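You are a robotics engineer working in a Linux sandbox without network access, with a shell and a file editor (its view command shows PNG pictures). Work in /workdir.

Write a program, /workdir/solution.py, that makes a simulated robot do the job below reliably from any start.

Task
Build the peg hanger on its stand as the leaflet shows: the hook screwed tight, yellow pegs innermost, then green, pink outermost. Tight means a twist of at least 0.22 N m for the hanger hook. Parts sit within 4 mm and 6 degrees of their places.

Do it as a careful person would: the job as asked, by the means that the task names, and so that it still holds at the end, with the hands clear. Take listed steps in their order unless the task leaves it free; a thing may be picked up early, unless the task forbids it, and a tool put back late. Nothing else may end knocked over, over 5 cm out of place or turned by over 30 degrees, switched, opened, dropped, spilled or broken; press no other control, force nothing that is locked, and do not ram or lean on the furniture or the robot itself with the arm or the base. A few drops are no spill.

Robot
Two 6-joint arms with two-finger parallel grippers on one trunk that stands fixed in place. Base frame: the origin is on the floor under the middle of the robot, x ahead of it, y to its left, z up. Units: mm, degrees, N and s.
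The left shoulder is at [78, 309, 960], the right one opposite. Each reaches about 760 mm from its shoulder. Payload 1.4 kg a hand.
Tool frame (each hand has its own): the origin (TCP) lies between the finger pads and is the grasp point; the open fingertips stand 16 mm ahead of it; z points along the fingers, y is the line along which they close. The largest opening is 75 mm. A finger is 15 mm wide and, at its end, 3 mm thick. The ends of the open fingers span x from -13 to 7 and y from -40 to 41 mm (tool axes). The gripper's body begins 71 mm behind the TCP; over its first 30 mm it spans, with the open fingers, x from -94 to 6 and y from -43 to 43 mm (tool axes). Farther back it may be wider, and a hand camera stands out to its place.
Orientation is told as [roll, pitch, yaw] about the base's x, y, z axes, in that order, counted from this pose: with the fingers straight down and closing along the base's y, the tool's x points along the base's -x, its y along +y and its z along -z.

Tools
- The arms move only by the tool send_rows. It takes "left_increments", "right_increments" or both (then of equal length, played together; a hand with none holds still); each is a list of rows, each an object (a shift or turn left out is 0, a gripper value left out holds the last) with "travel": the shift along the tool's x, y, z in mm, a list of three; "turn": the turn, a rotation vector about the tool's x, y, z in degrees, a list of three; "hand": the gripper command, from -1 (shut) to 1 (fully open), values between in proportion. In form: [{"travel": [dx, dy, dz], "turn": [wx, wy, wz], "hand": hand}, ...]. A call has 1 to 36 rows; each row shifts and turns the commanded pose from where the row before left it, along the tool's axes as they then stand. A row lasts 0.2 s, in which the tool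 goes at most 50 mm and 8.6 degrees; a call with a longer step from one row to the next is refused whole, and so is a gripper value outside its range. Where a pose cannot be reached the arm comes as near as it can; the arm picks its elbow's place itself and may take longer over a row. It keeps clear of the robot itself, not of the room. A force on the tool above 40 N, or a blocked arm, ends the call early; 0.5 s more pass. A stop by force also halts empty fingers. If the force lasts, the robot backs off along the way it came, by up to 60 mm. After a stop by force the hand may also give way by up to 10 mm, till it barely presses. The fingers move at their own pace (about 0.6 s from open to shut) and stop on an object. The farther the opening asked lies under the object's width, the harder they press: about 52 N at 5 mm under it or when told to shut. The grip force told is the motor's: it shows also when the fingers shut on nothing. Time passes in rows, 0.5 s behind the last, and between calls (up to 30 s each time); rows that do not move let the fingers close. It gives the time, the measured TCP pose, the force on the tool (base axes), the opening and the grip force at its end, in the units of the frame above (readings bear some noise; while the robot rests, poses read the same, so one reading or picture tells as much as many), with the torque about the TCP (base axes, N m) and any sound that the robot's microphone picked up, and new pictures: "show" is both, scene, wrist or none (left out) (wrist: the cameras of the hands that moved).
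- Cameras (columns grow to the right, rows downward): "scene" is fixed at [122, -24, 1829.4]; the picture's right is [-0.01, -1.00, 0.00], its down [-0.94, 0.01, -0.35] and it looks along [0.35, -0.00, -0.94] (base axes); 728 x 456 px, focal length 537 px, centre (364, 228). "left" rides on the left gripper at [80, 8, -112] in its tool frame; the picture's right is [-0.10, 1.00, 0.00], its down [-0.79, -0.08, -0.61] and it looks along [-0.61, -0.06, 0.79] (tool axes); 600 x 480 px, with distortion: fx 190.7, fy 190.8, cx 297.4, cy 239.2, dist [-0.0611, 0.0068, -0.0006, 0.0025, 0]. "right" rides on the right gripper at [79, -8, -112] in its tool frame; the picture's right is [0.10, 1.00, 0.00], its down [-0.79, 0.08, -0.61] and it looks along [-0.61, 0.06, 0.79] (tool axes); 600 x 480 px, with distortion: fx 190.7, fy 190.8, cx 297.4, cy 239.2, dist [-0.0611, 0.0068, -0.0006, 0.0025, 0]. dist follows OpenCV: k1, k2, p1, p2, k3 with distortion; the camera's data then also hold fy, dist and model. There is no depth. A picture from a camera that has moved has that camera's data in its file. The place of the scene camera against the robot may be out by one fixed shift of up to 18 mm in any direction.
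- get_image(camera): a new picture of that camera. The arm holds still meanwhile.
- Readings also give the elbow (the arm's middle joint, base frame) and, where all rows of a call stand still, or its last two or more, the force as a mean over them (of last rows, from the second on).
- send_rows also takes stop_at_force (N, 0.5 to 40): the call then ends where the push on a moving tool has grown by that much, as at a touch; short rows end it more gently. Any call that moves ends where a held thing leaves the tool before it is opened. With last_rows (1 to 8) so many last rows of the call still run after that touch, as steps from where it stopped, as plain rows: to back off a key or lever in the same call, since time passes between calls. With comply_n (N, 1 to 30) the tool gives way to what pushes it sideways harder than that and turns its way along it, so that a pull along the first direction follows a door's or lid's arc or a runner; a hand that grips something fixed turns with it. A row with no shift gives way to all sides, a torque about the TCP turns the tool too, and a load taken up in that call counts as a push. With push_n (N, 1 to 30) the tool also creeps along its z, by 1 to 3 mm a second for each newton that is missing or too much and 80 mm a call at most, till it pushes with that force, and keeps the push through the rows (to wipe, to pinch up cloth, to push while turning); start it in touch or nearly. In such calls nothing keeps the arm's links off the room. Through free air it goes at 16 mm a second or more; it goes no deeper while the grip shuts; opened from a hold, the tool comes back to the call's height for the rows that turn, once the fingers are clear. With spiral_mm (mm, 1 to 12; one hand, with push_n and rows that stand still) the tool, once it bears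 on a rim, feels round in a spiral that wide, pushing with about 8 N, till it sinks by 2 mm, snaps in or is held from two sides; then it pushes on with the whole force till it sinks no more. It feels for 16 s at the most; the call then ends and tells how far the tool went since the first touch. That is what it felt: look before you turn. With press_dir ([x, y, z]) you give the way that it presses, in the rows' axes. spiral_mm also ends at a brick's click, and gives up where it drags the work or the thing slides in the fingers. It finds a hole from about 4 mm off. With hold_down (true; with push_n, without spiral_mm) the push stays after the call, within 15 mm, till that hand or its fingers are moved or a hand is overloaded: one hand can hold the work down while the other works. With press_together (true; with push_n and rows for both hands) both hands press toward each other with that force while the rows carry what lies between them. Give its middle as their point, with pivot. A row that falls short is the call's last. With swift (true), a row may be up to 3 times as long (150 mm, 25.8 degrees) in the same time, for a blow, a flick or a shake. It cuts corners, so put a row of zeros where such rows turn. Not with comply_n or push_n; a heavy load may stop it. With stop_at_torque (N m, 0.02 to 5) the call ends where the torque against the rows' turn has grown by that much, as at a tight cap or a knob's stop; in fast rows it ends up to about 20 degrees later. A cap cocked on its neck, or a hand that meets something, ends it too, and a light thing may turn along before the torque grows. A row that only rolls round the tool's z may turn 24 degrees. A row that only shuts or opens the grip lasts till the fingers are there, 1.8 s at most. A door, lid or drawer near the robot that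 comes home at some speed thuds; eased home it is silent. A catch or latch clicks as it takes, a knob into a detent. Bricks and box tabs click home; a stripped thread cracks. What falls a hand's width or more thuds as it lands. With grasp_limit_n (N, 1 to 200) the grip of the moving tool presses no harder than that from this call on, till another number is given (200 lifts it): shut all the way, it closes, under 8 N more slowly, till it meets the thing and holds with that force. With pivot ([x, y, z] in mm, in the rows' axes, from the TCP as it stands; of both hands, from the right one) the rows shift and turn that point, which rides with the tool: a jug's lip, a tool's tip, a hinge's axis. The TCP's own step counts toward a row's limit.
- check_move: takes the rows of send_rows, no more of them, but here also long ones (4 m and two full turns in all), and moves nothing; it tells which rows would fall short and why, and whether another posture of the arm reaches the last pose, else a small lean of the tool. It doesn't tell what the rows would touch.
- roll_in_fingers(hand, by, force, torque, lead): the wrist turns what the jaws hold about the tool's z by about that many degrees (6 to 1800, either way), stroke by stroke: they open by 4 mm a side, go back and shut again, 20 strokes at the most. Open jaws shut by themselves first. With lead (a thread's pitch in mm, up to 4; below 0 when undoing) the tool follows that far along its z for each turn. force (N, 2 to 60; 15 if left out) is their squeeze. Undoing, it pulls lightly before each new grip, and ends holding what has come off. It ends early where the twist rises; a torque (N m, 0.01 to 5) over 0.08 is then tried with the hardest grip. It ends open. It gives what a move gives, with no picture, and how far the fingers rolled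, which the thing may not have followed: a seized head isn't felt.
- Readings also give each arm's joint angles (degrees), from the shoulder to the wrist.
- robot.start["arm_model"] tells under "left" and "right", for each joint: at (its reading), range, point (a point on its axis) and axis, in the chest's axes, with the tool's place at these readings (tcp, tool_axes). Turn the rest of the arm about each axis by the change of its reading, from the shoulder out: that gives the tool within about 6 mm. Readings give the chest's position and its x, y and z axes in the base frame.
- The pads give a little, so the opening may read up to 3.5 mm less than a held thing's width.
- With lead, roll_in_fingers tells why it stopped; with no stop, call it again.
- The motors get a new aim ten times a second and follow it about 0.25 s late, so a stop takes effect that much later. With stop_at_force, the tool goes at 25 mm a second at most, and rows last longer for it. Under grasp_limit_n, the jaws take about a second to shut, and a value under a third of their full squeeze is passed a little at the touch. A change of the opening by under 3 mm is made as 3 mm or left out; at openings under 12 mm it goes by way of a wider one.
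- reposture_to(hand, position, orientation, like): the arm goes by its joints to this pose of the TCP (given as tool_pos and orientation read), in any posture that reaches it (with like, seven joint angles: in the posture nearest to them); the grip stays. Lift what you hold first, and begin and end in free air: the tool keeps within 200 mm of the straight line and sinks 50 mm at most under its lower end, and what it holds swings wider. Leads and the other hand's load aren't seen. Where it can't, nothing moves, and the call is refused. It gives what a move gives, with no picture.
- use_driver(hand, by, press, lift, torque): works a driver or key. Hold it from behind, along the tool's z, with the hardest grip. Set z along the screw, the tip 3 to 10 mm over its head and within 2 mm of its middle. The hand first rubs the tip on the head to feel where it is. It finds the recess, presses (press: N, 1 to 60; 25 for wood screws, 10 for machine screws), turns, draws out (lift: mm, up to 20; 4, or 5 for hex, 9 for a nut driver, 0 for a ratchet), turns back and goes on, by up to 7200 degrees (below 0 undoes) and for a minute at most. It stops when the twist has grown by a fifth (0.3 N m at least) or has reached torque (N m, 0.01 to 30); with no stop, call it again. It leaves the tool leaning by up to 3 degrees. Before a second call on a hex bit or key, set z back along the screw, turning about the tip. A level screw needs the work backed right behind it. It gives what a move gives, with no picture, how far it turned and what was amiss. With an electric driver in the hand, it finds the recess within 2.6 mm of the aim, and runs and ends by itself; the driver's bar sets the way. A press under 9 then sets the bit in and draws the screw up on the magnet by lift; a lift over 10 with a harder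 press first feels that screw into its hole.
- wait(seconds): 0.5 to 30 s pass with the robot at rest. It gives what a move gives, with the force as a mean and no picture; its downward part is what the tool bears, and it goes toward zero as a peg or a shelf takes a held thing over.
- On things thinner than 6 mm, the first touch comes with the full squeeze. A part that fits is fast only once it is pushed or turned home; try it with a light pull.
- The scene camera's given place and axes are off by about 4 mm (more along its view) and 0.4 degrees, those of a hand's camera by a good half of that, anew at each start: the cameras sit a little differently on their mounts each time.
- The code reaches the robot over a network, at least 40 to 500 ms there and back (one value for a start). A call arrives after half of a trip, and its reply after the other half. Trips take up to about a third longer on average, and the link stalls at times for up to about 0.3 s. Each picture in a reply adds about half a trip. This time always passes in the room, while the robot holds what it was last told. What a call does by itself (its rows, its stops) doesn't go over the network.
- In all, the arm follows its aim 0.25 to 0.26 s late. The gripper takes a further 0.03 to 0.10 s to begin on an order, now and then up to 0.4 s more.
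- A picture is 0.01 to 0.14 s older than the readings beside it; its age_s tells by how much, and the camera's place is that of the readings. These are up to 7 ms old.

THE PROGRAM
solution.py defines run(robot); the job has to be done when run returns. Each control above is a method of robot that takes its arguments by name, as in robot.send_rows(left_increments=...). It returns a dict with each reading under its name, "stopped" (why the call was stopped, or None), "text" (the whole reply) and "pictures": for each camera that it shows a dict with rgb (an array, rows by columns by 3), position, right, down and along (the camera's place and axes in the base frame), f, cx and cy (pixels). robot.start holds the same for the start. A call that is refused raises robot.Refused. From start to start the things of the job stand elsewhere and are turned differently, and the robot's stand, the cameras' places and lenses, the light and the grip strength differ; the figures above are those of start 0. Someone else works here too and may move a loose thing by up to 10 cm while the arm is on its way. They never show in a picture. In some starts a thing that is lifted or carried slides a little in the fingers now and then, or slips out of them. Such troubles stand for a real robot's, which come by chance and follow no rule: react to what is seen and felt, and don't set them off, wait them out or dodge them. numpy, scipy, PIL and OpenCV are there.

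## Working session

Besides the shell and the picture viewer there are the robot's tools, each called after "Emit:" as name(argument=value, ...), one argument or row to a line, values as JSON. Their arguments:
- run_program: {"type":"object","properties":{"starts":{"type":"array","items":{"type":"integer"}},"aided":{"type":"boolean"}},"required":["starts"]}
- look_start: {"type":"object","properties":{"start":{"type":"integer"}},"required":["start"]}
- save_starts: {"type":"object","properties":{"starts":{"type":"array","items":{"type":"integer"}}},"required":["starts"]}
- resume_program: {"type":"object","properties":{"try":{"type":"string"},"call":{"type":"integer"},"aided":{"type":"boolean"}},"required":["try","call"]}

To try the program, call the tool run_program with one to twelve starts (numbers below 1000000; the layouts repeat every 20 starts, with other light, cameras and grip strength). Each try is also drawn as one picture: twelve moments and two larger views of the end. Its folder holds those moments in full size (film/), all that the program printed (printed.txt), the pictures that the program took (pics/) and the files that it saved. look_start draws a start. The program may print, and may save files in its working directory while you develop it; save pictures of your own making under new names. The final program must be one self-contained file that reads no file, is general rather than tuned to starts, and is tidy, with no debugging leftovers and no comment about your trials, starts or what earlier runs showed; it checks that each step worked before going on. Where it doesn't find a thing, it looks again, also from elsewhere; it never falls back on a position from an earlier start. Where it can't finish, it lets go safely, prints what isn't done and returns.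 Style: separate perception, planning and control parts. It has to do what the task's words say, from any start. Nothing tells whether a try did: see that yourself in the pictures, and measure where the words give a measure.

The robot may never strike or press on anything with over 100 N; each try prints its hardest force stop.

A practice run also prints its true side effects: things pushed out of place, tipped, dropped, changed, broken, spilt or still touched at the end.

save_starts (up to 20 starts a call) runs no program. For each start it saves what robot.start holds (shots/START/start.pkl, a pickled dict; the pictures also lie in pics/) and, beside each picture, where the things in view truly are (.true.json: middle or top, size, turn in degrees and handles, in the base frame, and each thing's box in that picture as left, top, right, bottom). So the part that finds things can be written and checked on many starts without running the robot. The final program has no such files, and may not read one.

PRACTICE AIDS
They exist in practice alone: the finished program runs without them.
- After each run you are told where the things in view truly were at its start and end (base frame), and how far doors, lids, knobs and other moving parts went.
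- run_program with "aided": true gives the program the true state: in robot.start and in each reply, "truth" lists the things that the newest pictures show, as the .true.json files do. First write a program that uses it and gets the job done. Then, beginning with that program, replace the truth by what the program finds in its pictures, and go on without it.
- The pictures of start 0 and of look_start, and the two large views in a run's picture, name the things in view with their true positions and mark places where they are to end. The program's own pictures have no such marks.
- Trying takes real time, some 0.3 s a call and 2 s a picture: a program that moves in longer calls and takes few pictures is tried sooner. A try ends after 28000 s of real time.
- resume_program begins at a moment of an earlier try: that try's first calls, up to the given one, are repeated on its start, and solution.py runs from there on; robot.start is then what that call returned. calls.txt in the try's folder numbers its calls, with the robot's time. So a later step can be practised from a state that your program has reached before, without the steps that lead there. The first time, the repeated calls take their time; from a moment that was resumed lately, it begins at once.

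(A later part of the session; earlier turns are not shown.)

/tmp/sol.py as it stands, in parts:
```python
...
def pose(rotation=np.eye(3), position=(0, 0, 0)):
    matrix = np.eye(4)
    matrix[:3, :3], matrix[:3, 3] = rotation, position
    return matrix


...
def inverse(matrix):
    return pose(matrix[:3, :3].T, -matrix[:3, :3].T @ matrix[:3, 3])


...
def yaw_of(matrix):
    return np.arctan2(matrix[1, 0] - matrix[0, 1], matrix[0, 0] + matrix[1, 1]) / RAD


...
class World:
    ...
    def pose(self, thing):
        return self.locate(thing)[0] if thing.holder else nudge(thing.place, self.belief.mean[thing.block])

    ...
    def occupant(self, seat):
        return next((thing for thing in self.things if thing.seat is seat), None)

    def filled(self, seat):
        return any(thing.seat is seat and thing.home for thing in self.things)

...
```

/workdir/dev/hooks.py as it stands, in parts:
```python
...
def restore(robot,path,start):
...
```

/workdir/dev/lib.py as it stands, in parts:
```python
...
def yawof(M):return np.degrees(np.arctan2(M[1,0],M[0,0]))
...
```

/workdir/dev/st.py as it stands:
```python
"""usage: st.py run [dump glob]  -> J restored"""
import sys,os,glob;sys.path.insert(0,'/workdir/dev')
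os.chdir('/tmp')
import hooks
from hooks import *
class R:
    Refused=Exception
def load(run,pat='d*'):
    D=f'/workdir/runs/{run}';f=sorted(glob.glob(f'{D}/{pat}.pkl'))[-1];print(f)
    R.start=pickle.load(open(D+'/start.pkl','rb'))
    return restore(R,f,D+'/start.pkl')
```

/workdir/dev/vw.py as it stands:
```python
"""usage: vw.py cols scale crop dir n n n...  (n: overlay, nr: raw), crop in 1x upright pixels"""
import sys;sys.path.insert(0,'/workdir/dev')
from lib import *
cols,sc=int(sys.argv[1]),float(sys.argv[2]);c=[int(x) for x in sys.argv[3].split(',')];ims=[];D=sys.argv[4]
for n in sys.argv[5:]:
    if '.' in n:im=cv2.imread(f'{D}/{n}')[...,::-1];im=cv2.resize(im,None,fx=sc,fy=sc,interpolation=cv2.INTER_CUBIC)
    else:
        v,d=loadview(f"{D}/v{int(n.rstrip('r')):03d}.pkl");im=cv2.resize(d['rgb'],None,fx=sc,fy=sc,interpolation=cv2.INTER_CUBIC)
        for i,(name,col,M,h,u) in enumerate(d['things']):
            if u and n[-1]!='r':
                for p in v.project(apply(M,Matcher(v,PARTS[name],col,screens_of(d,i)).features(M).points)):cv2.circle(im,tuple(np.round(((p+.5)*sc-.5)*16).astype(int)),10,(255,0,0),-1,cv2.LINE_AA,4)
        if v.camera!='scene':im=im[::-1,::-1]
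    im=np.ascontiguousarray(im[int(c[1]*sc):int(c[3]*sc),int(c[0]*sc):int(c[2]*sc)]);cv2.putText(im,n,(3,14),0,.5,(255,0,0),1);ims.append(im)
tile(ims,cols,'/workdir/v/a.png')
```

Emit:
run_program(
  starts=[46,47,48,49,50,51,52,57],
)

```text
start 46: the program ran to its end; ended at 2174 s after 747 calls; force stops 0; side effects: none; picture: runs/026_start46/film.png
truly, at the start (base frame, mm): hanger hub middle [682.0, 204.0, 765.0], turned -54.0 degrees; hanger arm middle [413.0, 324.0, 761.0], turned -80.0 degrees; hanger arm middle [462.0, 332.0, 761.0], turned -80.0 degrees; hanger arm middle [511.0, 341.0, 761.0], turned -80.0 degrees; hanger arm middle [561.0, 349.0, 761.0], turned -80.0 degrees; hanging peg middle [510.0, -369.0, 797.0], turned -90.0 degrees; hanging peg middle [460.0, -231.0, 797.0], turned -90.0 degrees; hanging peg middle [460.0, -369.0, 797.0], turned -90.0 degrees; hanging peg middle [560.0, -369.0, 797.0], turned -90.0 degrees; hanging peg middle [460.0, -323.0, 797.0], turned -90.0 degrees; hanging peg middle [510.0, -277.0, 797.0], turned -90.0 degrees; hanging peg middle [560.0, -231.0, 797.0], turned -90.0 degrees; hanging peg middle [510.0, -231.0, 797.0], turned -90.0 degrees; hanging peg middle [560.0, -277.0, 797.0], turned -90.0 degrees; hanging peg middle [560.0, -323.0, 797.0], turned -90.0 degrees; hanging peg middle [460.0, -277.0, 797.0], turned -90.0 degrees
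truly, at the end (base frame, mm): hanger hub middle [535.0, 0.0, 850.0], turned -136.0 degrees; hanger arm middle [598.0, 61.0, 848.0], turned 44.0 degrees; hanger arm middle [473.0, 63.0, 848.0], turned 135.0 degrees; hanger arm middle [595.0, -63.0, 848.0], turned -47.0 degrees; hanger arm middle [471.0, -60.0, 848.0], turned -136.0 degrees; hanging peg middle [582.0, -49.0, 830.0], turned -77.0 degrees; hanging peg middle [584.0, 48.0, 830.0], turned -89.0 degrees; hanging peg middle [487.0, 49.0, 830.0], turned -76.0 degrees; hanging peg middle [486.0, -47.0, 830.0], turned -125.0 degrees; hanging peg middle [459.0, 77.0, 830.0], turned -105.0 degrees; hanging peg middle [457.0, -74.0, 830.0], turned 15.0 degrees; hanging peg middle [610.0, -78.0, 830.0], turned -86.0 degrees; hanging peg middle [613.0, 76.0, 830.0], turned -139.0 degrees; hanging peg middle [636.0, -107.0, 830.0], turned -1.0 degrees; hanging peg middle [430.0, 106.0, 830.0], turned -105.0 degrees; hanging peg middle [641.0, 103.0, 830.0], turned -92.0 degrees

start 47: the program ran to its end; ended at 2766 s after 933 calls; force stops 2, the hardest at 40 N; side effects: none; picture: runs/026_start47/film.png
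truly, at the start (base frame, mm): hanger hub middle [668.0, 192.0, 765.0], turned -52.0 degrees; hanger arm middle [408.0, 336.0, 761.0], turned -118.0 degrees; hanger arm middle [452.0, 312.0, 761.0], turned -118.0 degrees; hanger arm middle [496.0, 288.0, 761.0], turned -118.0 degrees; hanger arm middle [540.0, 265.0, 761.0], turned -118.0 degrees; hanging peg middle [510.0, -369.0, 797.0], turned -90.0 degrees; hanging peg middle [460.0, -231.0, 797.0], turned -90.0 degrees; hanging peg middle [460.0, -369.0, 797.0], turned -90.0 degrees; hanging peg middle [560.0, -369.0, 797.0], turned -90.0 degrees; hanging peg middle [460.0, -323.0, 797.0], turned -90.0 degrees; hanging peg middle [510.0, -277.0, 797.0], turned -90.0 degrees; hanging peg middle [560.0, -231.0, 797.0], turned -90.0 degrees; hanging peg middle [510.0, -231.0, 797.0], turned -90.0 degrees; hanging peg middle [560.0, -277.0, 797.0], turned -90.0 degrees; hanging peg middle [560.0, -323.0, 797.0], turned -90.0 degrees; hanging peg middle [460.0, -277.0, 797.0], turned -90.0 degrees
truly, at the end (base frame, mm): hanger hub middle [535.0, 0.0, 850.0], turned -138.0 degrees; hanger arm middle [600.0, 59.0, 848.0], turned 42.0 degrees; hanger arm middle [475.0, 65.0, 848.0], turned 133.0 degrees; hanger arm middle [470.0, -59.0, 848.0], turned -138.0 degrees; hanger arm middle [591.0, -67.0, 848.0], turned -50.0 degrees; hanging peg middle [579.0, -51.0, 830.0], turned -109.0 degrees; hanging peg middle [586.0, 46.0, 830.0], turned -104.0 degrees; hanging peg middle [488.0, 50.0, 830.0], turned -118.0 degrees; hanging peg middle [484.0, -46.0, 830.0], turned -128.0 degrees; hanging peg middle [604.0, -83.0, 830.0], turned 9.0 degrees; hanging peg middle [461.0, 80.0, 830.0], turned 1.0 degrees; hanging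 peg middle [455.0, -73.0, 830.0], turned -45.0 degrees; hanging peg middle [615.0, 72.0, 830.0], turned -138.0 degrees; hanging peg middle [435.0, 109.0, 830.0], turned -94.0 degrees; hanging peg middle [629.0, -114.0, 830.0], turned -114.0 degrees; hanging peg middle [645.0, 99.0, 830.0], turned -78.0 degrees

start 48: the program ran to its end; ended at 2117 s after 743 calls; force stops 0; side effects: none; picture: runs/026_start48/film.png
truly, at the start (base frame, mm): hanger hub middle [698.0, 226.0, 765.0], turned -108.0 degrees; hanger arm middle [379.0, 240.0, 761.0], turned -67.0 degrees; hanger arm middle [425.0, 260.0, 761.0], turned -67.0 degrees; hanger arm middle [471.0, 279.0, 761.0], turned -67.0 degrees; hanger arm middle [517.0, 299.0, 761.0], turned -67.0 degrees; hanging peg middle [510.0, -369.0, 797.0], turned -90.0 degrees; hanging peg middle [460.0, -231.0, 797.0], turned -90.0 degrees; hanging peg middle [460.0, -369.0, 797.0], turned -90.0 degrees; hanging peg middle [560.0, -369.0, 797.0], turned -90.0 degrees; hanging peg middle [460.0, -323.0, 797.0], turned -90.0 degrees; hanging peg middle [510.0, -277.0, 797.0], turned -90.0 degrees; hanging peg middle [560.0, -231.0, 797.0], turned -90.0 degrees; hanging peg middle [510.0, -231.0, 797.0], turned -90.0 degrees; hanging peg middle [560.0, -277.0, 797.0], turned -90.0 degrees; hanging peg middle [560.0, -323.0, 797.0], turned -90.0 degrees; hanging peg middle [460.0, -277.0, 797.0], turned -90.0 degrees
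truly, at the end (base frame, mm): hanger hub middle [535.0, 0.0, 850.0], turned -133.0 degrees; hanger arm middle [475.0, -64.0, 848.0], turned -133.0 degrees; hanger arm middle [594.0, 65.0, 848.0], turned 48.0 degrees; hanger arm middle [469.0, 58.0, 848.0], turned 139.0 degrees; hanger arm middle [600.0, -60.0, 848.0], turned -43.0 degrees; hanging peg middle [586.0, -46.0, 830.0], turned -88.0 degrees; hanging peg middle [580.0, 50.0, 830.0], turned -88.0 degrees; hanging peg middle [484.0, 46.0, 830.0], turned -76.0 degrees; hanging peg middle [489.0, -50.0, 830.0], turned -79.0 degrees; hanging peg middle [461.0, -79.0, 830.0], turned -88.0 degrees; hanging peg middle [454.0, 72.0, 830.0], turned -57.0 degrees; hanging peg middle [614.0, -73.0, 830.0], turned -146.0 degrees; hanging peg middle [608.0, 80.0, 830.0], turned -104.0 degrees; hanging peg middle [644.0, -101.0, 830.0], turned -106.0 degrees; hanging peg middle [424.0, 98.0, 830.0], turned -109.0 degrees; hanging peg middle [635.0, 111.0, 830.0], turned -85.0 degrees

start 49: the program ran to its end; ended at 2120 s after 767 calls; force stops 0; side effects: none; picture: runs/026_start49/film.png
truly, at the start (base frame, mm): hanger hub middle [718.0, 238.0, 765.0], turned -112.0 degrees; hanger arm middle [402.0, 309.0, 761.0], turned -117.0 degrees; hanger arm middle [446.0, 286.0, 761.0], turned -117.0 degrees; hanger arm middle [491.0, 263.0, 761.0], turned -117.0 degrees; hanger arm middle [535.0, 240.0, 761.0], turned -117.0 degrees; hanging peg middle [510.0, -369.0, 797.0], turned -90.0 degrees; hanging peg middle [460.0, -231.0, 797.0], turned -90.0 degrees; hanging peg middle [460.0, -369.0, 797.0], turned -90.0 degrees; hanging peg middle [560.0, -369.0, 797.0], turned -90.0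 degrees; hanging peg middle [460.0, -323.0, 797.0], turned -90.0 degrees; hanging peg middle [510.0, -277.0, 797.0], turned -90.0 degrees; hanging peg middle [560.0, -231.0, 797.0], turned -90.0 degrees; hanging peg middle [510.0, -231.0, 797.0], turned -90.0 degrees; hanging peg middle [560.0, -277.0, 797.0], turned -90.0 degrees; hanging peg middle [560.0, -323.0, 797.0], turned -90.0 degrees; hanging peg middle [460.0, -277.0, 797.0], turned -90.0 degrees
truly, at the end (base frame, mm): hanger hub middle [535.0, 0.0, 850.0], turned -136.0 degrees; hanger arm middle [598.0, 61.0, 848.0], turned 44.0 degrees; hanger arm middle [595.0, -64.0, 848.0], turned -46.0 degrees; hanger arm middle [473.0, 62.0, 848.0], turned 135.0 degrees; hanger arm middle [471.0, -61.0, 848.0], turned -136.0 degrees; hanging peg middle [582.0, -49.0, 830.0], turned -106.0 degrees; hanging peg middle [584.0, 47.0, 830.0], turned -91.0 degrees; hanging peg middle [486.0, 48.0, 830.0], turned -121.0 degrees; hanging peg middle [485.0, -48.0, 830.0], turned -94.0 degrees; hanging peg middle [459.0, 76.0, 830.0], turned -77.0 degrees; hanging peg middle [457.0, -75.0, 830.0], turned -106.0 degrees; hanging peg middle [610.0, -79.0, 830.0], turned -136.0 degrees; hanging peg middle [612.0, 75.0, 830.0], turned -121.0 degrees; hanging peg middle [430.0, 105.0, 830.0], turned -92.0 degrees; hanging peg middle [637.0, -107.0, 830.0], turned -94.0 degrees; hanging peg middle [641.0, 104.0, 830.0], turned -94.0 degrees

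start 50: the program ran to its end; ended at 2022 s after 750 calls; force stops 0; side effects: none; picture: runs/026_start50/film.png
truly, at the start (base frame, mm): hanger hub middle [536.0, 104.0, 765.0], turned -84.0 degrees; hanger arm middle [394.0, 306.0, 761.0], turned -85.0 degrees; hanger arm middle [444.0, 310.0, 761.0], turned -85.0 degrees; hanger arm middle [493.0, 314.0, 761.0], turned -85.0 degrees; hanger arm middle [543.0, 318.0, 761.0], turned -85.0 degrees; hanging peg middle [510.0, -369.0, 797.0], turned -90.0 degrees; hanging peg middle [460.0, -231.0, 797.0], turned -90.0 degrees; hanging peg middle [460.0, -369.0, 797.0], turned -90.0 degrees; hanging peg middle [560.0, -369.0, 797.0], turned -90.0 degrees; hanging peg middle [460.0, -323.0, 797.0], turned -90.0 degrees; hanging peg middle [510.0, -277.0, 797.0], turned -90.0 degrees; hanging peg middle [560.0, -231.0, 797.0], turned -90.0 degrees; hanging peg middle [510.0, -231.0, 797.0], turned -90.0 degrees; hanging peg middle [560.0, -277.0, 797.0], turned -90.0 degrees; hanging peg middle [560.0, -323.0, 797.0], turned -90.0 degrees; hanging peg middle [460.0, -277.0, 797.0], turned -90.0 degrees
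truly, at the end (base frame, mm): hanger hub middle [535.0, 0.0, 850.0], turned -45.0 degrees; hanger arm middle [473.0, -62.0, 848.0], turned -135.0 degrees; hanger arm middle [598.0, 62.0, 848.0], turned 45.0 degrees; hanger arm middle [597.0, -63.0, 848.0], turned -46.0 degrees; hanger arm middle [473.0, 62.0, 848.0], turned 135.0 degrees; hanging peg middle [486.0, -47.0, 830.0], turned -136.0 degrees; hanging peg middle [584.0, 47.0, 830.0], turned -97.0 degrees; hanging peg middle [487.0, 48.0, 830.0], turned -76.0 degrees; hanging peg middle [582.0, -49.0, 830.0], turned -91.0 degrees; hanging peg middle [459.0, 76.0, 830.0], turned -92.0 degrees; hanging peg middle [458.0, -76.0, 830.0], turned -44.0 degrees; hanging peg middle [610.0, -77.0, 830.0], turned -151.0 degrees; hanging peg middle [612.0, 76.0, 830.0], turned -137.0 degrees; hanging peg middle [430.0, -104.0, 830.0], turned -123.0 degrees; hanging peg middle [638.0, -106.0, 830.0], turned -121.0 degrees; hanging peg middle [640.0, 105.0, 830.0], turned -91.0 degrees

start 51: the program ran to its end; ended at 2316 s after 767 calls; force stops 0; side effects: none; picture: runs/026_start51/film.png
truly, at the start (base frame, mm): hanger hub middle [596.0, 220.0, 765.0], turned -91.0 degrees; hanger arm middle [361.0, 341.0, 761.0], turned -93.0 degrees; hanger arm middle [411.0, 339.0, 761.0], turned -93.0 degrees; hanger arm middle [461.0, 337.0, 761.0], turned -93.0 degrees; hanger arm middle [511.0, 334.0, 761.0], turned -93.0 degrees; hanging peg middle [510.0, -369.0, 797.0], turned -90.0 degrees; hanging peg middle [460.0, -231.0, 797.0], turned -90.0 degrees; hanging peg middle [460.0, -369.0, 797.0], turned -90.0 degrees; hanging peg middle [560.0, -369.0, 797.0], turned -90.0 degrees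; hanging peg middle [460.0, -323.0, 797.0], turned -90.0 degrees; hanging peg middle [510.0, -277.0, 797.0], turned -90.0 degrees; hanging peg middle [560.0, -231.0, 797.0], turned -90.0 degrees; hanging peg middle [510.0, -231.0, 797.0], turned -90.0 degrees; hanging peg middle [560.0, -277.0, 797.0], turned -90.0 degrees; hanging peg middle [560.0, -323.0, 797.0], turned -90.0 degrees; hanging peg middle [460.0, -277.0, 797.0], turned -90.0 degrees
truly, at the end (base frame, mm): hanger hub middle [535.0, 0.0, 850.0], turned -137.0 degrees; hanger arm middle [470.0, -59.0, 848.0], turned -138.0 degrees; hanger arm middle [475.0, 64.0, 848.0], turned 133.0 degrees; hanger arm middle [600.0, 60.0, 848.0], turned 43.0 degrees; hanger arm middle [592.0, -66.0, 848.0], turned -50.0 degrees; hanging peg middle [485.0, -45.0, 830.0], turned -74.0 degrees; hanging peg middle [585.0, 47.0, 830.0], turned -92.0 degrees; hanging peg middle [489.0, 50.0, 830.0], turned -121.0 degrees; hanging peg middle [579.0, -51.0, 830.0], turned -94.0 degrees; hanging peg middle [605.0, -82.0, 830.0], turned 11.0 degrees; hanging peg middle [461.0, 79.0, 830.0], turned -14.0 degrees; hanging peg middle [456.0, -72.0, 830.0], turned -62.0 degrees; hanging peg middle [614.0, 74.0, 830.0], turned -107.0 degrees; hanging peg middle [631.0, -113.0, 830.0], turned -21.0 degrees; hanging peg middle [426.0, -99.0, 830.0], turned -79.0 degrees; hanging peg middle [644.0, 101.0, 830.0], turned -92.0 degrees

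start 52: the program ran to its end; ended at 2292 s after 790 calls; force stops 0; side effects: none; picture: runs/026_start52/film.png
truly, at the start (base frame, mm): hanger hub middle [653.0, 266.0, 765.0], turned -107.0 degrees; hanger arm middle [397.0, 194.0, 761.0], turned -88.0 degrees; hanger arm middle [447.0, 196.0, 761.0], turned -88.0 degrees; hanger arm middle [497.0, 198.0, 761.0], turned -88.0 degrees; hanger arm middle [547.0, 200.0, 761.0], turned -88.0 degrees; hanging peg middle [510.0, -369.0, 797.0], turned -90.0 degrees; hanging peg middle [460.0, -231.0, 797.0], turned -90.0 degrees; hanging peg middle [460.0, -369.0, 797.0], turned -90.0 degrees; hanging peg middle [560.0, -369.0, 797.0], turned -90.0 degrees; hanging peg middle [460.0, -323.0, 797.0], turned -90.0 degrees; hanging peg middle [510.0, -277.0, 797.0], turned -90.0 degrees; hanging peg middle [560.0, -231.0, 797.0], turned -90.0 degrees; hanging peg middle [510.0, -231.0, 797.0], turned -90.0 degrees; hanging peg middle [560.0, -277.0, 797.0], turned -90.0 degrees; hanging peg middle [560.0, -323.0, 797.0], turned -90.0 degrees; hanging peg middle [460.0, -277.0, 797.0], turned -90.0 degrees
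truly, at the end (base frame, mm): hanger hub middle [535.0, 0.0, 850.0], turned -134.0 degrees; hanger arm middle [471.0, 60.0, 848.0], turned 136.0 degrees; hanger arm middle [597.0, -63.0, 848.0], turned -46.0 degrees; hanger arm middle [596.0, 63.0, 848.0], turned 46.0 degrees; hanger arm middle [474.0, -63.0, 848.0], turned -134.0 degrees; hanging peg middle [583.0, -49.0, 830.0], turned -123.0 degrees; hanging peg middle [583.0, 48.0, 830.0], turned -87.0 degrees; hanging peg middle [486.0, 47.0, 830.0], turned -79.0 degrees; hanging peg middle [487.0, -49.0, 830.0], turned -94.0 degrees; hanging peg middle [456.0, 74.0, 830.0], turned -27.0 degrees; hanging peg middle [611.0, -78.0, 830.0], turned -17.0 degrees; hanging peg middle [459.0, -78.0, 830.0], turned -45.0 degrees; hanging peg middle [611.0, 77.0, 830.0], turned -86.0 degrees; hanging peg middle [432.0, -107.0, 830.0], turned -62.0 degrees; hanging peg middle [428.0, 102.0, 830.0], turned -107.0 degrees; hanging peg middle [638.0, 107.0, 830.0], turned -89.0 degrees

start 57: the program ran to its end; ended at 427 s after 168 calls; force stops 0; side effects: sock arm2 is still touched; picture: runs/026_start57/film.png
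truly, at the start (base frame, mm): hanger hub middle [782.0, 181.0, 765.0], turned -89.0 degrees; hanger arm middle [372.0, 231.0, 761.0], turned -111.0 degrees; hanger arm middle [418.0, 213.0, 761.0], turned -111.0 degrees; hanger arm middle [465.0, 195.0, 761.0], turned -111.0 degrees; hanger arm middle [512.0, 177.0, 761.0], turned -111.0 degrees; hanging peg middle [510.0, -369.0, 797.0], turned -90.0 degrees; hanging peg middle [460.0, -231.0, 797.0], turned -90.0 degrees; hanging peg middle [460.0, -369.0, 797.0], turned -90.0 degrees; hanging peg middle [560.0, -369.0, 797.0], turned -90.0 degrees; hanging peg middle [460.0, -323.0, 797.0], turned -90.0 degrees; hanging peg middle [510.0, -277.0, 797.0], turned -90.0 degrees; hanging peg middle [560.0, -231.0, 797.0], turned -90.0 degrees; hanging peg middle [510.0, -231.0, 797.0], turned -90.0 degrees; hanging peg middle [560.0, -277.0, 797.0], turned -90.0 degrees; hanging peg middle [560.0, -323.0, 797.0], turned -90.0 degrees; hanging peg middle [460.0, -277.0, 797.0], turned -90.0 degrees
truly, at the end (base frame, mm): hanger hub middle [535.0, 0.0, 851.0], turned -135.0 degrees; hanger arm middle [473.0, 62.0, 846.0], turned 135.0 degrees; hanger arm middle [598.0, 62.0, 846.0], turned 45.0 degrees; hanger arm middle [452.0, 180.0, 801.0], turned -112.0 degrees; hanger arm middle [598.0, -62.0, 846.0], turned -45.0 degrees; hanging peg middle [510.0, -369.0, 797.0], turned -90.0 degrees; hanging peg middle [460.0, -231.0, 797.0], turned -90.0 degrees; hanging peg middle [460.0, -369.0, 797.0], turned -90.0 degrees; hanging peg middle [560.0, -369.0, 797.0], turned -90.0 degrees; hanging peg middle [460.0, -323.0, 797.0], turned -90.0 degrees; hanging peg middle [510.0, -277.0, 797.0], turned -90.0 degrees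; hanging peg middle [560.0, -231.0, 797.0], turned -90.0 degrees; hanging peg middle [510.0, -231.0, 797.0], turned -90.0 degrees; hanging peg middle [560.0, -277.0, 797.0], turned -90.0 degrees; hanging peg middle [560.0, -323.0, 797.0], turned -90.0 degrees; hanging peg middle [460.0, -277.0, 797.0], turned -90.0 degrees
Cannot put the arms into the hub: no clear way.
Not done: put the arms into the hub
Not done: check the arms
Not done: put the hook on the hub
Not done: screw the hook tight
Not done: hang the yellow pegs
Not done: hang the green pegs
Not done: hang the pink pegs
Not done: check the hanger
```

```bash
cd /workdir; for s in 46 47 48 49 50 51 52 57; do echo == $s; grep -e SETBACK -e FIND -e FOUND -e 'TEXT.*stopped' -e 'JUDGE.*False' runs/026_start$s/log.txt | cut -c1-330 | sed 's/stopped in row/ROW/; s/(the readings are from after the stop); the commanded pose is now the measured one//' | grep -v 'torque grew' | uniq -f1 -c; done; cat > dev/yaws.py <<'EOF'
"""arm yaws against the hub through a run"""
from st import *
for run in sys.argv[1:]:
    print(run);D=f'/workdir/runs/{run}';R.start=pickle.load(open(D+'/start.pkl','rb'))
    for f in sorted(glob.glob(D+'/d0*.pkl')):
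        J=restore(R,f,D+'/start.pkl');W=J.world
        if not J.hub.seat or not W.filled(J.sockets[0]) and not W.filled(J.sockets[2]):continue
        H=W.pose(J.hub);o={round(yawof(H@s.poses[0])/45)*45:yaw_of(inverse(H@s.poses[0])@W.pose(W.occupant(s))) for s in J.sockets if W.occupant(s)}
        print(os.path.basename(f)[:30].ljust(31),f'{yawof(inverse(W.pose(J.stand))@H):6.1f}',' '.join(f'{k}:{v:5.1f}' for k,v in sorted(o.items())))
EOF
cd dev; PYTHONPATH=$PYTHONPATH:/workdir/dev python3 yaws.py 026_start51
```

```text
== 46
      1 [1866] JUDGE pink peg [ 2.23 -4.26  0.11] 1.16 False
== 47
      1 [183] TEXT left ['stops so far: 1, the hardest at 40 N', 'ROW 9 (left hand): the force on the tool passed its limit at 40 N '] [-1.9, 2.2, -0.7] [-0.01, -0.09, -0.05] [570.4, -72.4, 938.1] [565.33 -43.36 951.96]
      1 [183] SETBACK ROW 9 (left hand): the force on the tool passed its limit at 40 N 
      1 [185] TEXT left ['stops so far: 2, the hardest at 40 N', 'ROW 8 (left hand): the force on the tool passed its limit at 40 N '] [5.8, -4.9, 0.7] [0.03, 0.01, 0.02] [556.7, -62.9, 908.6] [565.28 -46.15 907.76]
      1 [185] SETBACK ROW 8 (left hand): the force on the tool passed its limit at 40 N 
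      1 [348] SETBACK the blue arm has moved
      1 [2435] JUDGE pink peg [ 2.17 -3.84 -0.33] 1.27 False
== 48
== 49
      1 [1547] JUDGE green peg [ 3.48 -4.61 -0.04] 2.49 False
== 50
      1 [1454] JUDGE green peg [ 0.72 -5.44 -0.11] 1.99 False
== 51
      1 [1645] JUDGE green peg [ 3.07 -3.04  0.29] 1.98 False
== 52
      1 [2125] SETBACK the yellow peg is no longer in its place
      1 [2125] FIND ['yellow peg']
      1 [2135] FOUND yellow peg [479.78 -51.37 876.39] [-0.03  0.01  1.  ] -134.98 seat
      1 [2178] SETBACK the yellow peg is no longer in its place
      1 [2178] FIND ['yellow peg']
      1 [2188] FOUND yellow peg [479.74 -51.52 876.43] [-0.03  0.01  1.  ] -135.07 seat
      1 [2231] FOUND yellow peg [479.32 -51.52 876.4 ] [0.01 0.01 1.  ] -178.74 seat
      1 [2231] SETBACK the yellow peg is no longer in its place
== 57
      1 [94] SETBACK the arm does not reach that far
     30 [426] SETBACK no clear way
026_start51
d0133_put_the_arms_into_the_hu     1.3 -45: -0.1 45: -0.1 135:  0.2
d0158_check_the_arms_1.pkl         2.0 -135: -0.0 -45:  0.2 45: -0.3 135:  0.2
d0171_put_the_hook_on_the_hub_     1.9 -135: -0.1 -45:  0.1 45: -0.0 135:  0.2
d0202_screw_the_hook_tight_1.p     0.3 -135: -0.1 -45: -0.1 45:  0.1 135:  0.0
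d0404_hang_the_yellow_pegs_1.p     1.1 -135: -0.9 -45:  0.0 45: -0.6 135: -0.1
d0431_hang_the_yellow_pegs_2.p     2.7 -135: -0.9 -45: -0.5 45: -0.1 135: -0.2
d0461_hang_the_yellow_pegs_3.p    -0.4 -135: -0.4 -45: -0.9 45: -0.2 135: -0.1
d0487_hang_the_yellow_pegs_4.p     2.3 -135: -0.2 -45: -0.8 45: -0.5 135:  0.2
d0513_hang_the_green_pegs_1.pk     1.3 -135: -0.5 -45: -0.8 45: -0.7 135:  0.3
d0544_hang_the_green_pegs_2.pk     1.9 -135: -0.1 -45: -0.6 45:  1.1 135: -0.8
d0557_hang_the_green_pegs_3.pk     2.3 -135: -0.3 -45: -0.8 45: -0.0 135:  0.5
d0585_hang_the_green_pegs_4.pk     0.2 -135: -0.1 -45: -1.1 45:  0.2 135:  0.5
d0611_hang_the_green_pegs_5.pk    -0.0 -135: -0.4 -45: -1.9 45:  0.4 135: -0.7
d0638_hang_the_pink_pegs_1.pkl     0.7 -135: -0.8 -45: -2.0 45:  0.2 135: -0.0
d0676_hang_the_pink_pegs_2.pkl    -0.3 -135: -0.2 -45: -1.5 45:  0.3 135: -0.5
d0704_hang_the_pink_pegs_3.pkl     0.0 -135: -0.5 -45: -3.6 45:  0.2 135: -0.3
d0730_hang_the_pink_pegs_4.pkl     0.8 -135: -0.9 -45: -4.6 45: -0.3 135:  0.1
d0756_check_the_hanger_1.pkl       1.1 -135: -1.8 -45: -4.4 45: -0.5 135: -0.5
```

```bash
cd /workdir; awk -F'[][]' '/^\[/{t=$2} t>=160&&t<=200' runs/026_start47/log.txt | grep -v DUMP | cut -c1-240; echo; awk -F'[][]' '/^\[/{t=$2} t>=400' runs/026_start57/log.txt | grep -v DUMP | head -24| cut -c1-240;  awk -F'[][]' '/^\[/{t=$2} t>=64&&t<=125' runs/026_start57/log.txt | grep -v DUMP | cut -c1-200
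```

```text
[164]   miss left [ 0.59  0.28  3.97 -0.2  -0.24  0.06] [-0.26 -0.19 -0.91] [  -4.75   58.91   61.28   61.28   56.66 -107.45]
   see #23 | stand 0.82/0.5/41 1.4 X1 | arm 0.79/0.9/208 0.9 X1 | arm 0.80/0.8/211 0.7 X2 | arm 0.84/1.0/315 1.1 X6
[164] pick [ 0.2  -1.21 -0.82 -0.18 -0.29  0.02] [-0.07 -0.07  0.09 -0.09  0.11 -0.13]
[167] shut 27.20 29.80
   see #24 | stand 0.84/0.3/21 2.7 X3 | arm 0.83/0.6/168 2.3 X2
[170] grip [-1.26 -1.97  0.97  0.8   0.7   1.41]
[183] TEXT left ['stops so far: 1, the hardest at 40 N', 'stopped in row 9 (left hand): the force on the tool passed its limit at 40 N (the readings are from after the stop); the commanded pose is now the measured one'] [-1.9, 2.2, -0.7] [-
[183] SETBACK stopped in row 9 (left hand): the force on the tool passed its limit at 40 N (the readings are from after the stop); the commanded pose is now the measured one
[183] PLAN blue arm left -3.16 28.20 [586.46 -62.39 906.78] [582.23 -60.68 861.6 ] True [ 0.52 -0.22 -0.82]
[185] TEXT left ['stops so far: 2, the hardest at 40 N', 'stopped in row 8 (left hand): the force on the tool passed its limit at 40 N (the readings are from after the stop); the commanded pose is now the measured one'] [5.8, -4.9, 0.7] [0.
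[185] SETBACK stopped in row 8 (left hand): the force on the tool passed its limit at 40 N (the readings are from after the stop); the commanded pose is now the measured one
[185] PLAN blue arm left -3.16 28.20 [570.71 -51.76 877.97] [582.23 -60.68 861.6 ] True [ 0.52 -0.22 -0.82]
[189] TEXT left ['stops so far: 2, the hardest at 40 N']
[189]   miss left [ 5.93 -3.83  5.66 -1.06 -1.5  -0.1 ] [ 1.37 -0.88  3.67] [37.86 60.91 31.82 44.88 98.71  9.23]
   see #25 | stand 0.99/0.2/71 21.5 X167 | hub 0.85/0.8/185 5.5 X55 | arm 0.76/0.8/179 3.5 X583
[193]   miss left [ -4.83   3.82 -19.9    1.12   1.17   0.13] [ 3.44 -2.22  4.66] [37.43 52.42 54.42 23.17 98.47  8.86]
[197]   miss left [ -2.73   2.72 -12.9    1.16   1.27   0.13] [ 1.62 -0.81  0.23] [37.43 52.42 54.42 23.17 98.47  8.86]
   see #26 | stand - | hub 0.79/0.7/248 4.8 X28 | arm 0.78/0.7/169 0.0 X1
[197] hover [ 9.42  2.65 34.1 ] [-0.09  1.56 -0.17]

[402] PLACED blue arm [ 0.52  1.21 -0.71 -1.59  0.5   0.54]
[402] JUDGE blue arm [0.55 0.08 1.4 ] 1.23 True
[402] PLAN blue arm right -3.31 29.80 [455.2  190.86 776.19] [462.75 -66.14 863.04] True [ 0.58  0.26 -0.77]
[409]   miss right [-0.18  2.25  3.23  0.5  -0.29  0.08] [0.02 0.01 0.09] [51.98 64.13 49.05 23.94 90.69  6.06]
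   see #62 | arm 0.81/1.0/314 2.0 X3 | arm 0.86/0.2/132 2.6 X14 | arm 0.98/0.4/118 1.0 X9
[409] pick [  9.54  11.97 -33.66   0.45  -0.1   -0.21] [ 0.11 -0.37  0.05 -0.02  0.02  0.02]
[414]   miss right [-1.99 -3.09 -6.78 -0.59  0.22  0.1 ] [-0.08  1.14  1.69] [52.01 71.77 41.11 24.24 90.68  6.28]
   see #63 | arm 0.78/1.0/351 1.1 X2 | arm 0.82/0.3/106 0.8 X9
[414] pick [ -1.22  -3.58 -12.39  -0.66   0.38   0.15] [ 0.2  -0.2   0.05 -0.03  0.02  0.05]
[417]   miss right [ 2.18  2.8   6.71  0.61 -0.52 -0.03] [-0.84 -0.18 -1.11] [51.98 72.36 41.09 23.71 90.65  6.24]
[420]   miss right [ 0.78 -0.    1.01  0.27 -0.16 -0.13] [-0.08  0.73  1.11] [51.98 72.36 41.09 23.71 90.65  6.24]
   see #64 | arm 0.81/1.0/314 1.2 X18 | arm 0.81/0.3/104 0.4 X2
[420] pick [ 0.31  0.42  0.63  0.22  0.01 -0.43] [ 0.17 -0.34  0.04 -0.05  0.04 -0.05]
[423] shut 26.90 29.80
   see #65 | arm 0.74/0.8/290 3.2 X4
[426] grip [-0.33  0.13 -1.45  1.04  0.19  0.91]
[426] SETBACK no clear way
[426] PLAN blue arm right -2.52 27.90 [442.81 175.17 816.71] [463.24 -67.01 862.82] True [ 0.59  0.27 -0.77]
[426] SETBACK no clear way
[426] PLAN blue arm right -2.52 27.90 [442.81 175.17 816.71] [463.24 -67.01 862.82] True [ 0.59  0.27 -0.77]
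[426] SETBACK no clear way
[426] SETBACK no clear way
[426] SETBACK no clear way
[426] SETBACK no clear way
[64]   miss left [ 1.04 -0.58  1.59 -0.24 -0.25  0.06] [ 0.01 -0.03  0.1 ] [ 31.49   4.53 122.35  11.08 101.1   13.06]
   see #7 | stand 0.87/0.9/121 1.8 X2 | hook 0.79/1.0/100 0.6 X1 | arm 0.95/1.0/375 1.7 X2 | arm 0.87/1.0/205 0.1 X0 | arm 0.93/1.0/269 0.4 X0 | peg 0.84/0.3/22 0.4 X1 | peg 0.66/0.3/19 0.2 X1 | peg 0
[69]   miss left [0.13 0.03 0.96 0.12 0.06 0.03] [ 0.05 -0.03  0.08] [34.53 44.74 70.3  27.38 98.62 12.37]
   see #8 | stand 0.87/1.0/259 0.6 X8
[69] STAND [521.51  -5.48 739.79] 45.21
[73]   miss left [ 0.68 -0.72  1.62 -0.24  0.04 -0.14] [ 0.11 -0.01  0.57] [ 30.45  45.83  68.08  30.02  76.45 -20.11]
   see #9 | stand 0.90/1.0/257 0.7 X0
[73] STAND [521.54  -5.31 739.8 ] 44.33
[73] PLAN white hub left -5.70 9.40 [767.23 176.29 739.99] [521.7   -5.25 825.3 ] True [ 0.6  -0.62 -0.5 ]
[80]   miss left [ 0.23 -0.88  1.13 -0.14  0.08 -0.08] [ 0. -0.  0.] [ 12.48  65.25  55.86  -3.98 102.16   7.25]
   see #10 | hub 0.88/1.0/130 2.4 X1 | hook 0.73/0.6/278 1.3 X13
[80] pick [ 29.89   0.16 -47.09  -0.13   0.11  -0.01] [ 1.31 -0.07 -0.07 -0.05 -0.03 -0.03]
[85]   miss left [ 2.43  0.52  5.79 -0.01 -0.39  0.07] [ 0.11 -0.39  0.51] [ 11.84  81.89  32.2    3.   101.57   6.89]
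   see #11 | hub 0.89/1.0/128 4.9 X11 | hook 0.53/0.5/223 2.8 X25
[85] pick [ 4.77  0.16  0.59 -0.03 -0.49  0.23] [ 3.48 -0.88 -0.32  0.01 -0.15  0.03]
[88]   miss left [-0.46 -0.22 -1.71  0.05  0.04 -0.01] [ 1.09 -0.15  2.82] [ 11.87  84.26  28.58   4.19 101.74   6.92]
[91]   miss left [ 0.34  0.38  2.89 -0.21 -0.08 -0.05] [ 0.86 -0.2   2.06] [ 11.87  84.26  28.58   4.19 101.74   6.92]
[94]   miss left [-0.86  1.28 -3.11  0.04  0.24  0.19] [ 0.9  -0.08  2.74] [ 11.87  84.26  28.58   4.19 101.74   6.92]
   see #12 | hub 0.89/1.0/131 6.1 X21 | hook 0.38/0.4/176 5.0 X66
[94] pick [ 1.99  0.94 -0.64 -0.04 -0.13  0.4 ] [ 5.39 -1.73 -0.47  0.07 -0.2   0.18]
[94] SETBACK the arm does not reach that far
[100] PLAN white hub left -6.25 9.40 [772.78 174.63 739.54] [523.52  -6.19 825.54] True [ 0.5  -0.73 -0.47]
[104]   miss left [ 1.58 -0.56  5.55 -0.04 -0.7  -0.08] [0.56 0.18 1.59] [ 9.81 63.76 59.59 -9.05 91.57  0.78]
   see #13 | hub 0.86/1.0/146 1.2 X1 | hook 0.76/0.4/216 1.0 X3
[104] pick [ 30.11  -4.37 -42.33  -0.07  -0.75  -0.15] [-0.18 -0.13  0.01  0.   -0.02  0.09]
[109]   miss left [ 0.44 -1.01  0.73 -0.06 -0.14  0.09] [0.89 0.11 2.75] [ 9.76 78.96 38.87 -3.56 91.59  0.71]
   see #14 | hub 0.82/1.0/153 0.6 X1 | hook 0.57/0.2/92 1.5 X11
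[109] pick [ 0.65 -0.64 -3.43 -0.21 -0.29  0.  ] [-0.04 -0.83  0.19 -0.01 -0.1   0.07]
[113]   miss left [ 2.21 -0.    4.42 -0.05 -0.61  0.11] [ 0.94 -0.14  2.74] [ 9.77 79.64 38.6  -4.04 91.64  0.7 ]
[116]   miss left [-0.59  2.   -3.78  0.1   0.18  0.1 ] [ 1.41 -0.13  3.63] [ 9.77 79.64 38.6  -4.04 91.64  0.7 ]
[119]   miss left [-0.49 -0.5   0.92 -0.12 -0.2   0.04] [1.2  0.32 2.6 ] [ 9.77 79.64 38.6  -4.04 91.64  0.7 ]
   see #15 | hub 0.83/1.0/151 0.4 X0 | hook 0.60/0.2/110 1.0 X6
[119] pick [-0.18 -1.    1.8  -0.16 -0.31 -0.01] [ 0.13 -1.29  0.24  0.02 -0.12  0.04]
[123]   miss left [-1.17  0.41 -5.28  0.07  0.17  0.03] [1.04 0.19 2.67] [ 9.8  79.73 38.38 -3.92 91.7   0.67]
```

```bash
cd /workdir; python3 dev/vw.py 3 1 0,0,600,480 runs/026_start47 24 25 26; awk -F'[][]' '/^\[/{t=$2} t>=197&&t<=260' runs/026_start47/log.txt | grep -v DUMP | cut -c1-200 | head -30; awk '$2>=168 && $2<=190' runs/026_start47/calls.txt; grep 'PLAN' runs/026_start47/log.txt | head -4
```

```text
[197]   miss left [ -2.73   2.72 -12.9    1.16   1.27   0.13] [ 1.62 -0.81  0.23] [37.43 52.42 54.42 23.17 98.47  8.86]
   see #26 | stand - | hub 0.79/0.7/248 4.8 X28 | arm 0.78/0.7/169 0.0 X1
[197] hover [ 9.42  2.65 34.1 ] [-0.09  1.56 -0.17]
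[201]   miss left [-0.39  0.5  -9.18  0.76  0.81  0.11] [ 0.8  -0.04 -1.91] [37.82 47.45 63.78 16.06 99.37  8.67]
[204]   miss left [ -0.09   0.9  -11.88   1.16   1.29   0.25] [ 0.65  0.1  -3.39] [37.82 47.45 63.78 16.06 99.37  8.67]
   see #27 | stand - | hub 0.79/0.8/261 1.3 X1 | arm 0.76/0.7/166 0.3 X5
[204] hover [ 2.93  0.03 37.3 ] [-0.89 -1.28 -0.22]
[208]   miss left [ 0.45  1.36 -5.38  0.78  0.64  0.28] [ 0.61  0.29 -4.26] [37.7  47.1  64.53 15.57 99.14  8.74]
[211]   miss left [ 0.05 -0.14 -9.08  0.9   0.92  0.08] [ 0.68  0.6  -4.91] [37.7  47.1  64.53 15.57 99.14  8.74]
   see #28 | stand - | hub 0.80/0.8/267 0.4 X0 | arm 0.81/0.7/164 0.1 X2
[211] hover [ 1.04  0.56 34.3 ] [-0.75 -0.97 -0.04]
   see #29 | stand 0.92/0.1/39 0.8 X5 | hub 0.77/1.0/308 1.1 X1 | arm 0.77/0.6/143 0.6 X3
[215] sink 0 [-1.82  0.96 20.15] [-0.41 -0.22 -0.46] [-0.04 -0.91  0.02 -0.06 -0.    0.25]
   see #30 | stand 0.91/0.1/49 0.6 X3 | hub 0.77/1.0/311 0.4 X0 | arm 0.82/0.6/131 1.2 X19
[219] sink 0 [-1.05 -0.58 15.11] [-0.59 -0.12  0.02] [-0.47 -1.15 -0.01 -0.05 -0.11  0.02]
   see #31 | stand 0.86/0.2/90 1.1 X24 | hub 0.79/1.0/301 0.7 X2 | arm 0.70/0.5/103 0.2 X5
[223] sink 0 [-1.   -0.02  1.22] [-0.33 -0.16 -0.25] [ 0.01 -0.43  0.21 -0.22 -0.08  0.17]
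   see #32 | stand - | hub 0.77/0.9/257 1.7 X9 | arm 0.78/0.9/148 2.7 X5
[232] PLACED blue arm [ 2.36 -0.71 -6.21  4.12  4.82  1.08]
[232] JUDGE blue arm [-1.4   0.33  2.61] 2.09 True
[232] PLAN blue arm left -2.16 29.80 [436.47 315.36 776.21] [461.26  61.92 869.06] True [ 0.19 -0.19 -0.96]
[240]   miss left [-5.62  3.57 -4.74  1.16  1.69  0.12] [-0.01 -0.01  0.04] [ -0.42  25.2  109.61  26.15 108.02  58.57]
   see #33 | arm 0.89/0.9/326 8.4 X36 | arm 0.91/0.9/323 7.3 X11 | arm 0.90/1.0/361 1.0 X21
[240] pick [ -9.1   12.84 -44.02   1.35   2.2    0.06] [-0.65 -0.67  0.22  0.   -0.46 -0.07]
[245]   miss left [-2.12  2.73 -4.57  1.13  1.46  0.23] [-2.69  1.7  -2.21] [ -1.2   29.5  112.32  18.54 107.86  57.65]
   see #34 | arm 0.90/1.0/378 4.6 X19 | arm 0.80/0.9/398 8.0 X120 | arm 0.19/0.7/320 4.2 X86
[245] pick [ 0.05  3.62 -9.72  0.98  1.76  0.63] [ 0.22  0.04 -1.4  -0.    0.03  0.37]
[249]   miss left [-1.41  1.23 -1.57  1.3   1.27  0.14] [-3.21  2.57 -3.73] [ -1.29  31.15 111.37  18.32 107.9   58.08]
[252]   miss left [-0.21  1.13  0.23  1.26  1.19  0.2 ] [-3.43  2.77 -3.96] [ -1.29  31.15 111.37  18.32 107.9   58.08]
   see #35 | arm 0.91/1.0/386 0.7 X2 | arm 0.17/0.7/335 2.7 X29 | arm 0.61/0.9/394 7.6 X136
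59 170.2 s send_rows
60 170.6 s get_image
61 180.3 s send_rows
62 182.8 s send_rows
63 185.3 s send_rows
64 188.8 s send_rows
65 189.1 s get_image
[73] PLAN white hub left -1.55 52 [647.9  194.75 739.88] [517.31   1.4  825.31] True [ 0.45 -0.46 -0.77]
[151] PLAN blue arm left -4.15 29.80 [524.4  268.72 775.82] [582.21 -60.31 861.66] True [ 0.52 -0.25 -0.82]
[183] PLAN blue arm left -3.16 28.20 [586.46 -62.39 906.78] [582.23 -60.68 861.6 ] True [ 0.52 -0.22 -0.82]
[185] PLAN blue arm left -3.16 28.20 [570.71 -51.76 877.97] [582.23 -60.68 861.6 ] True [ 0.52 -0.22 -0.82]
```

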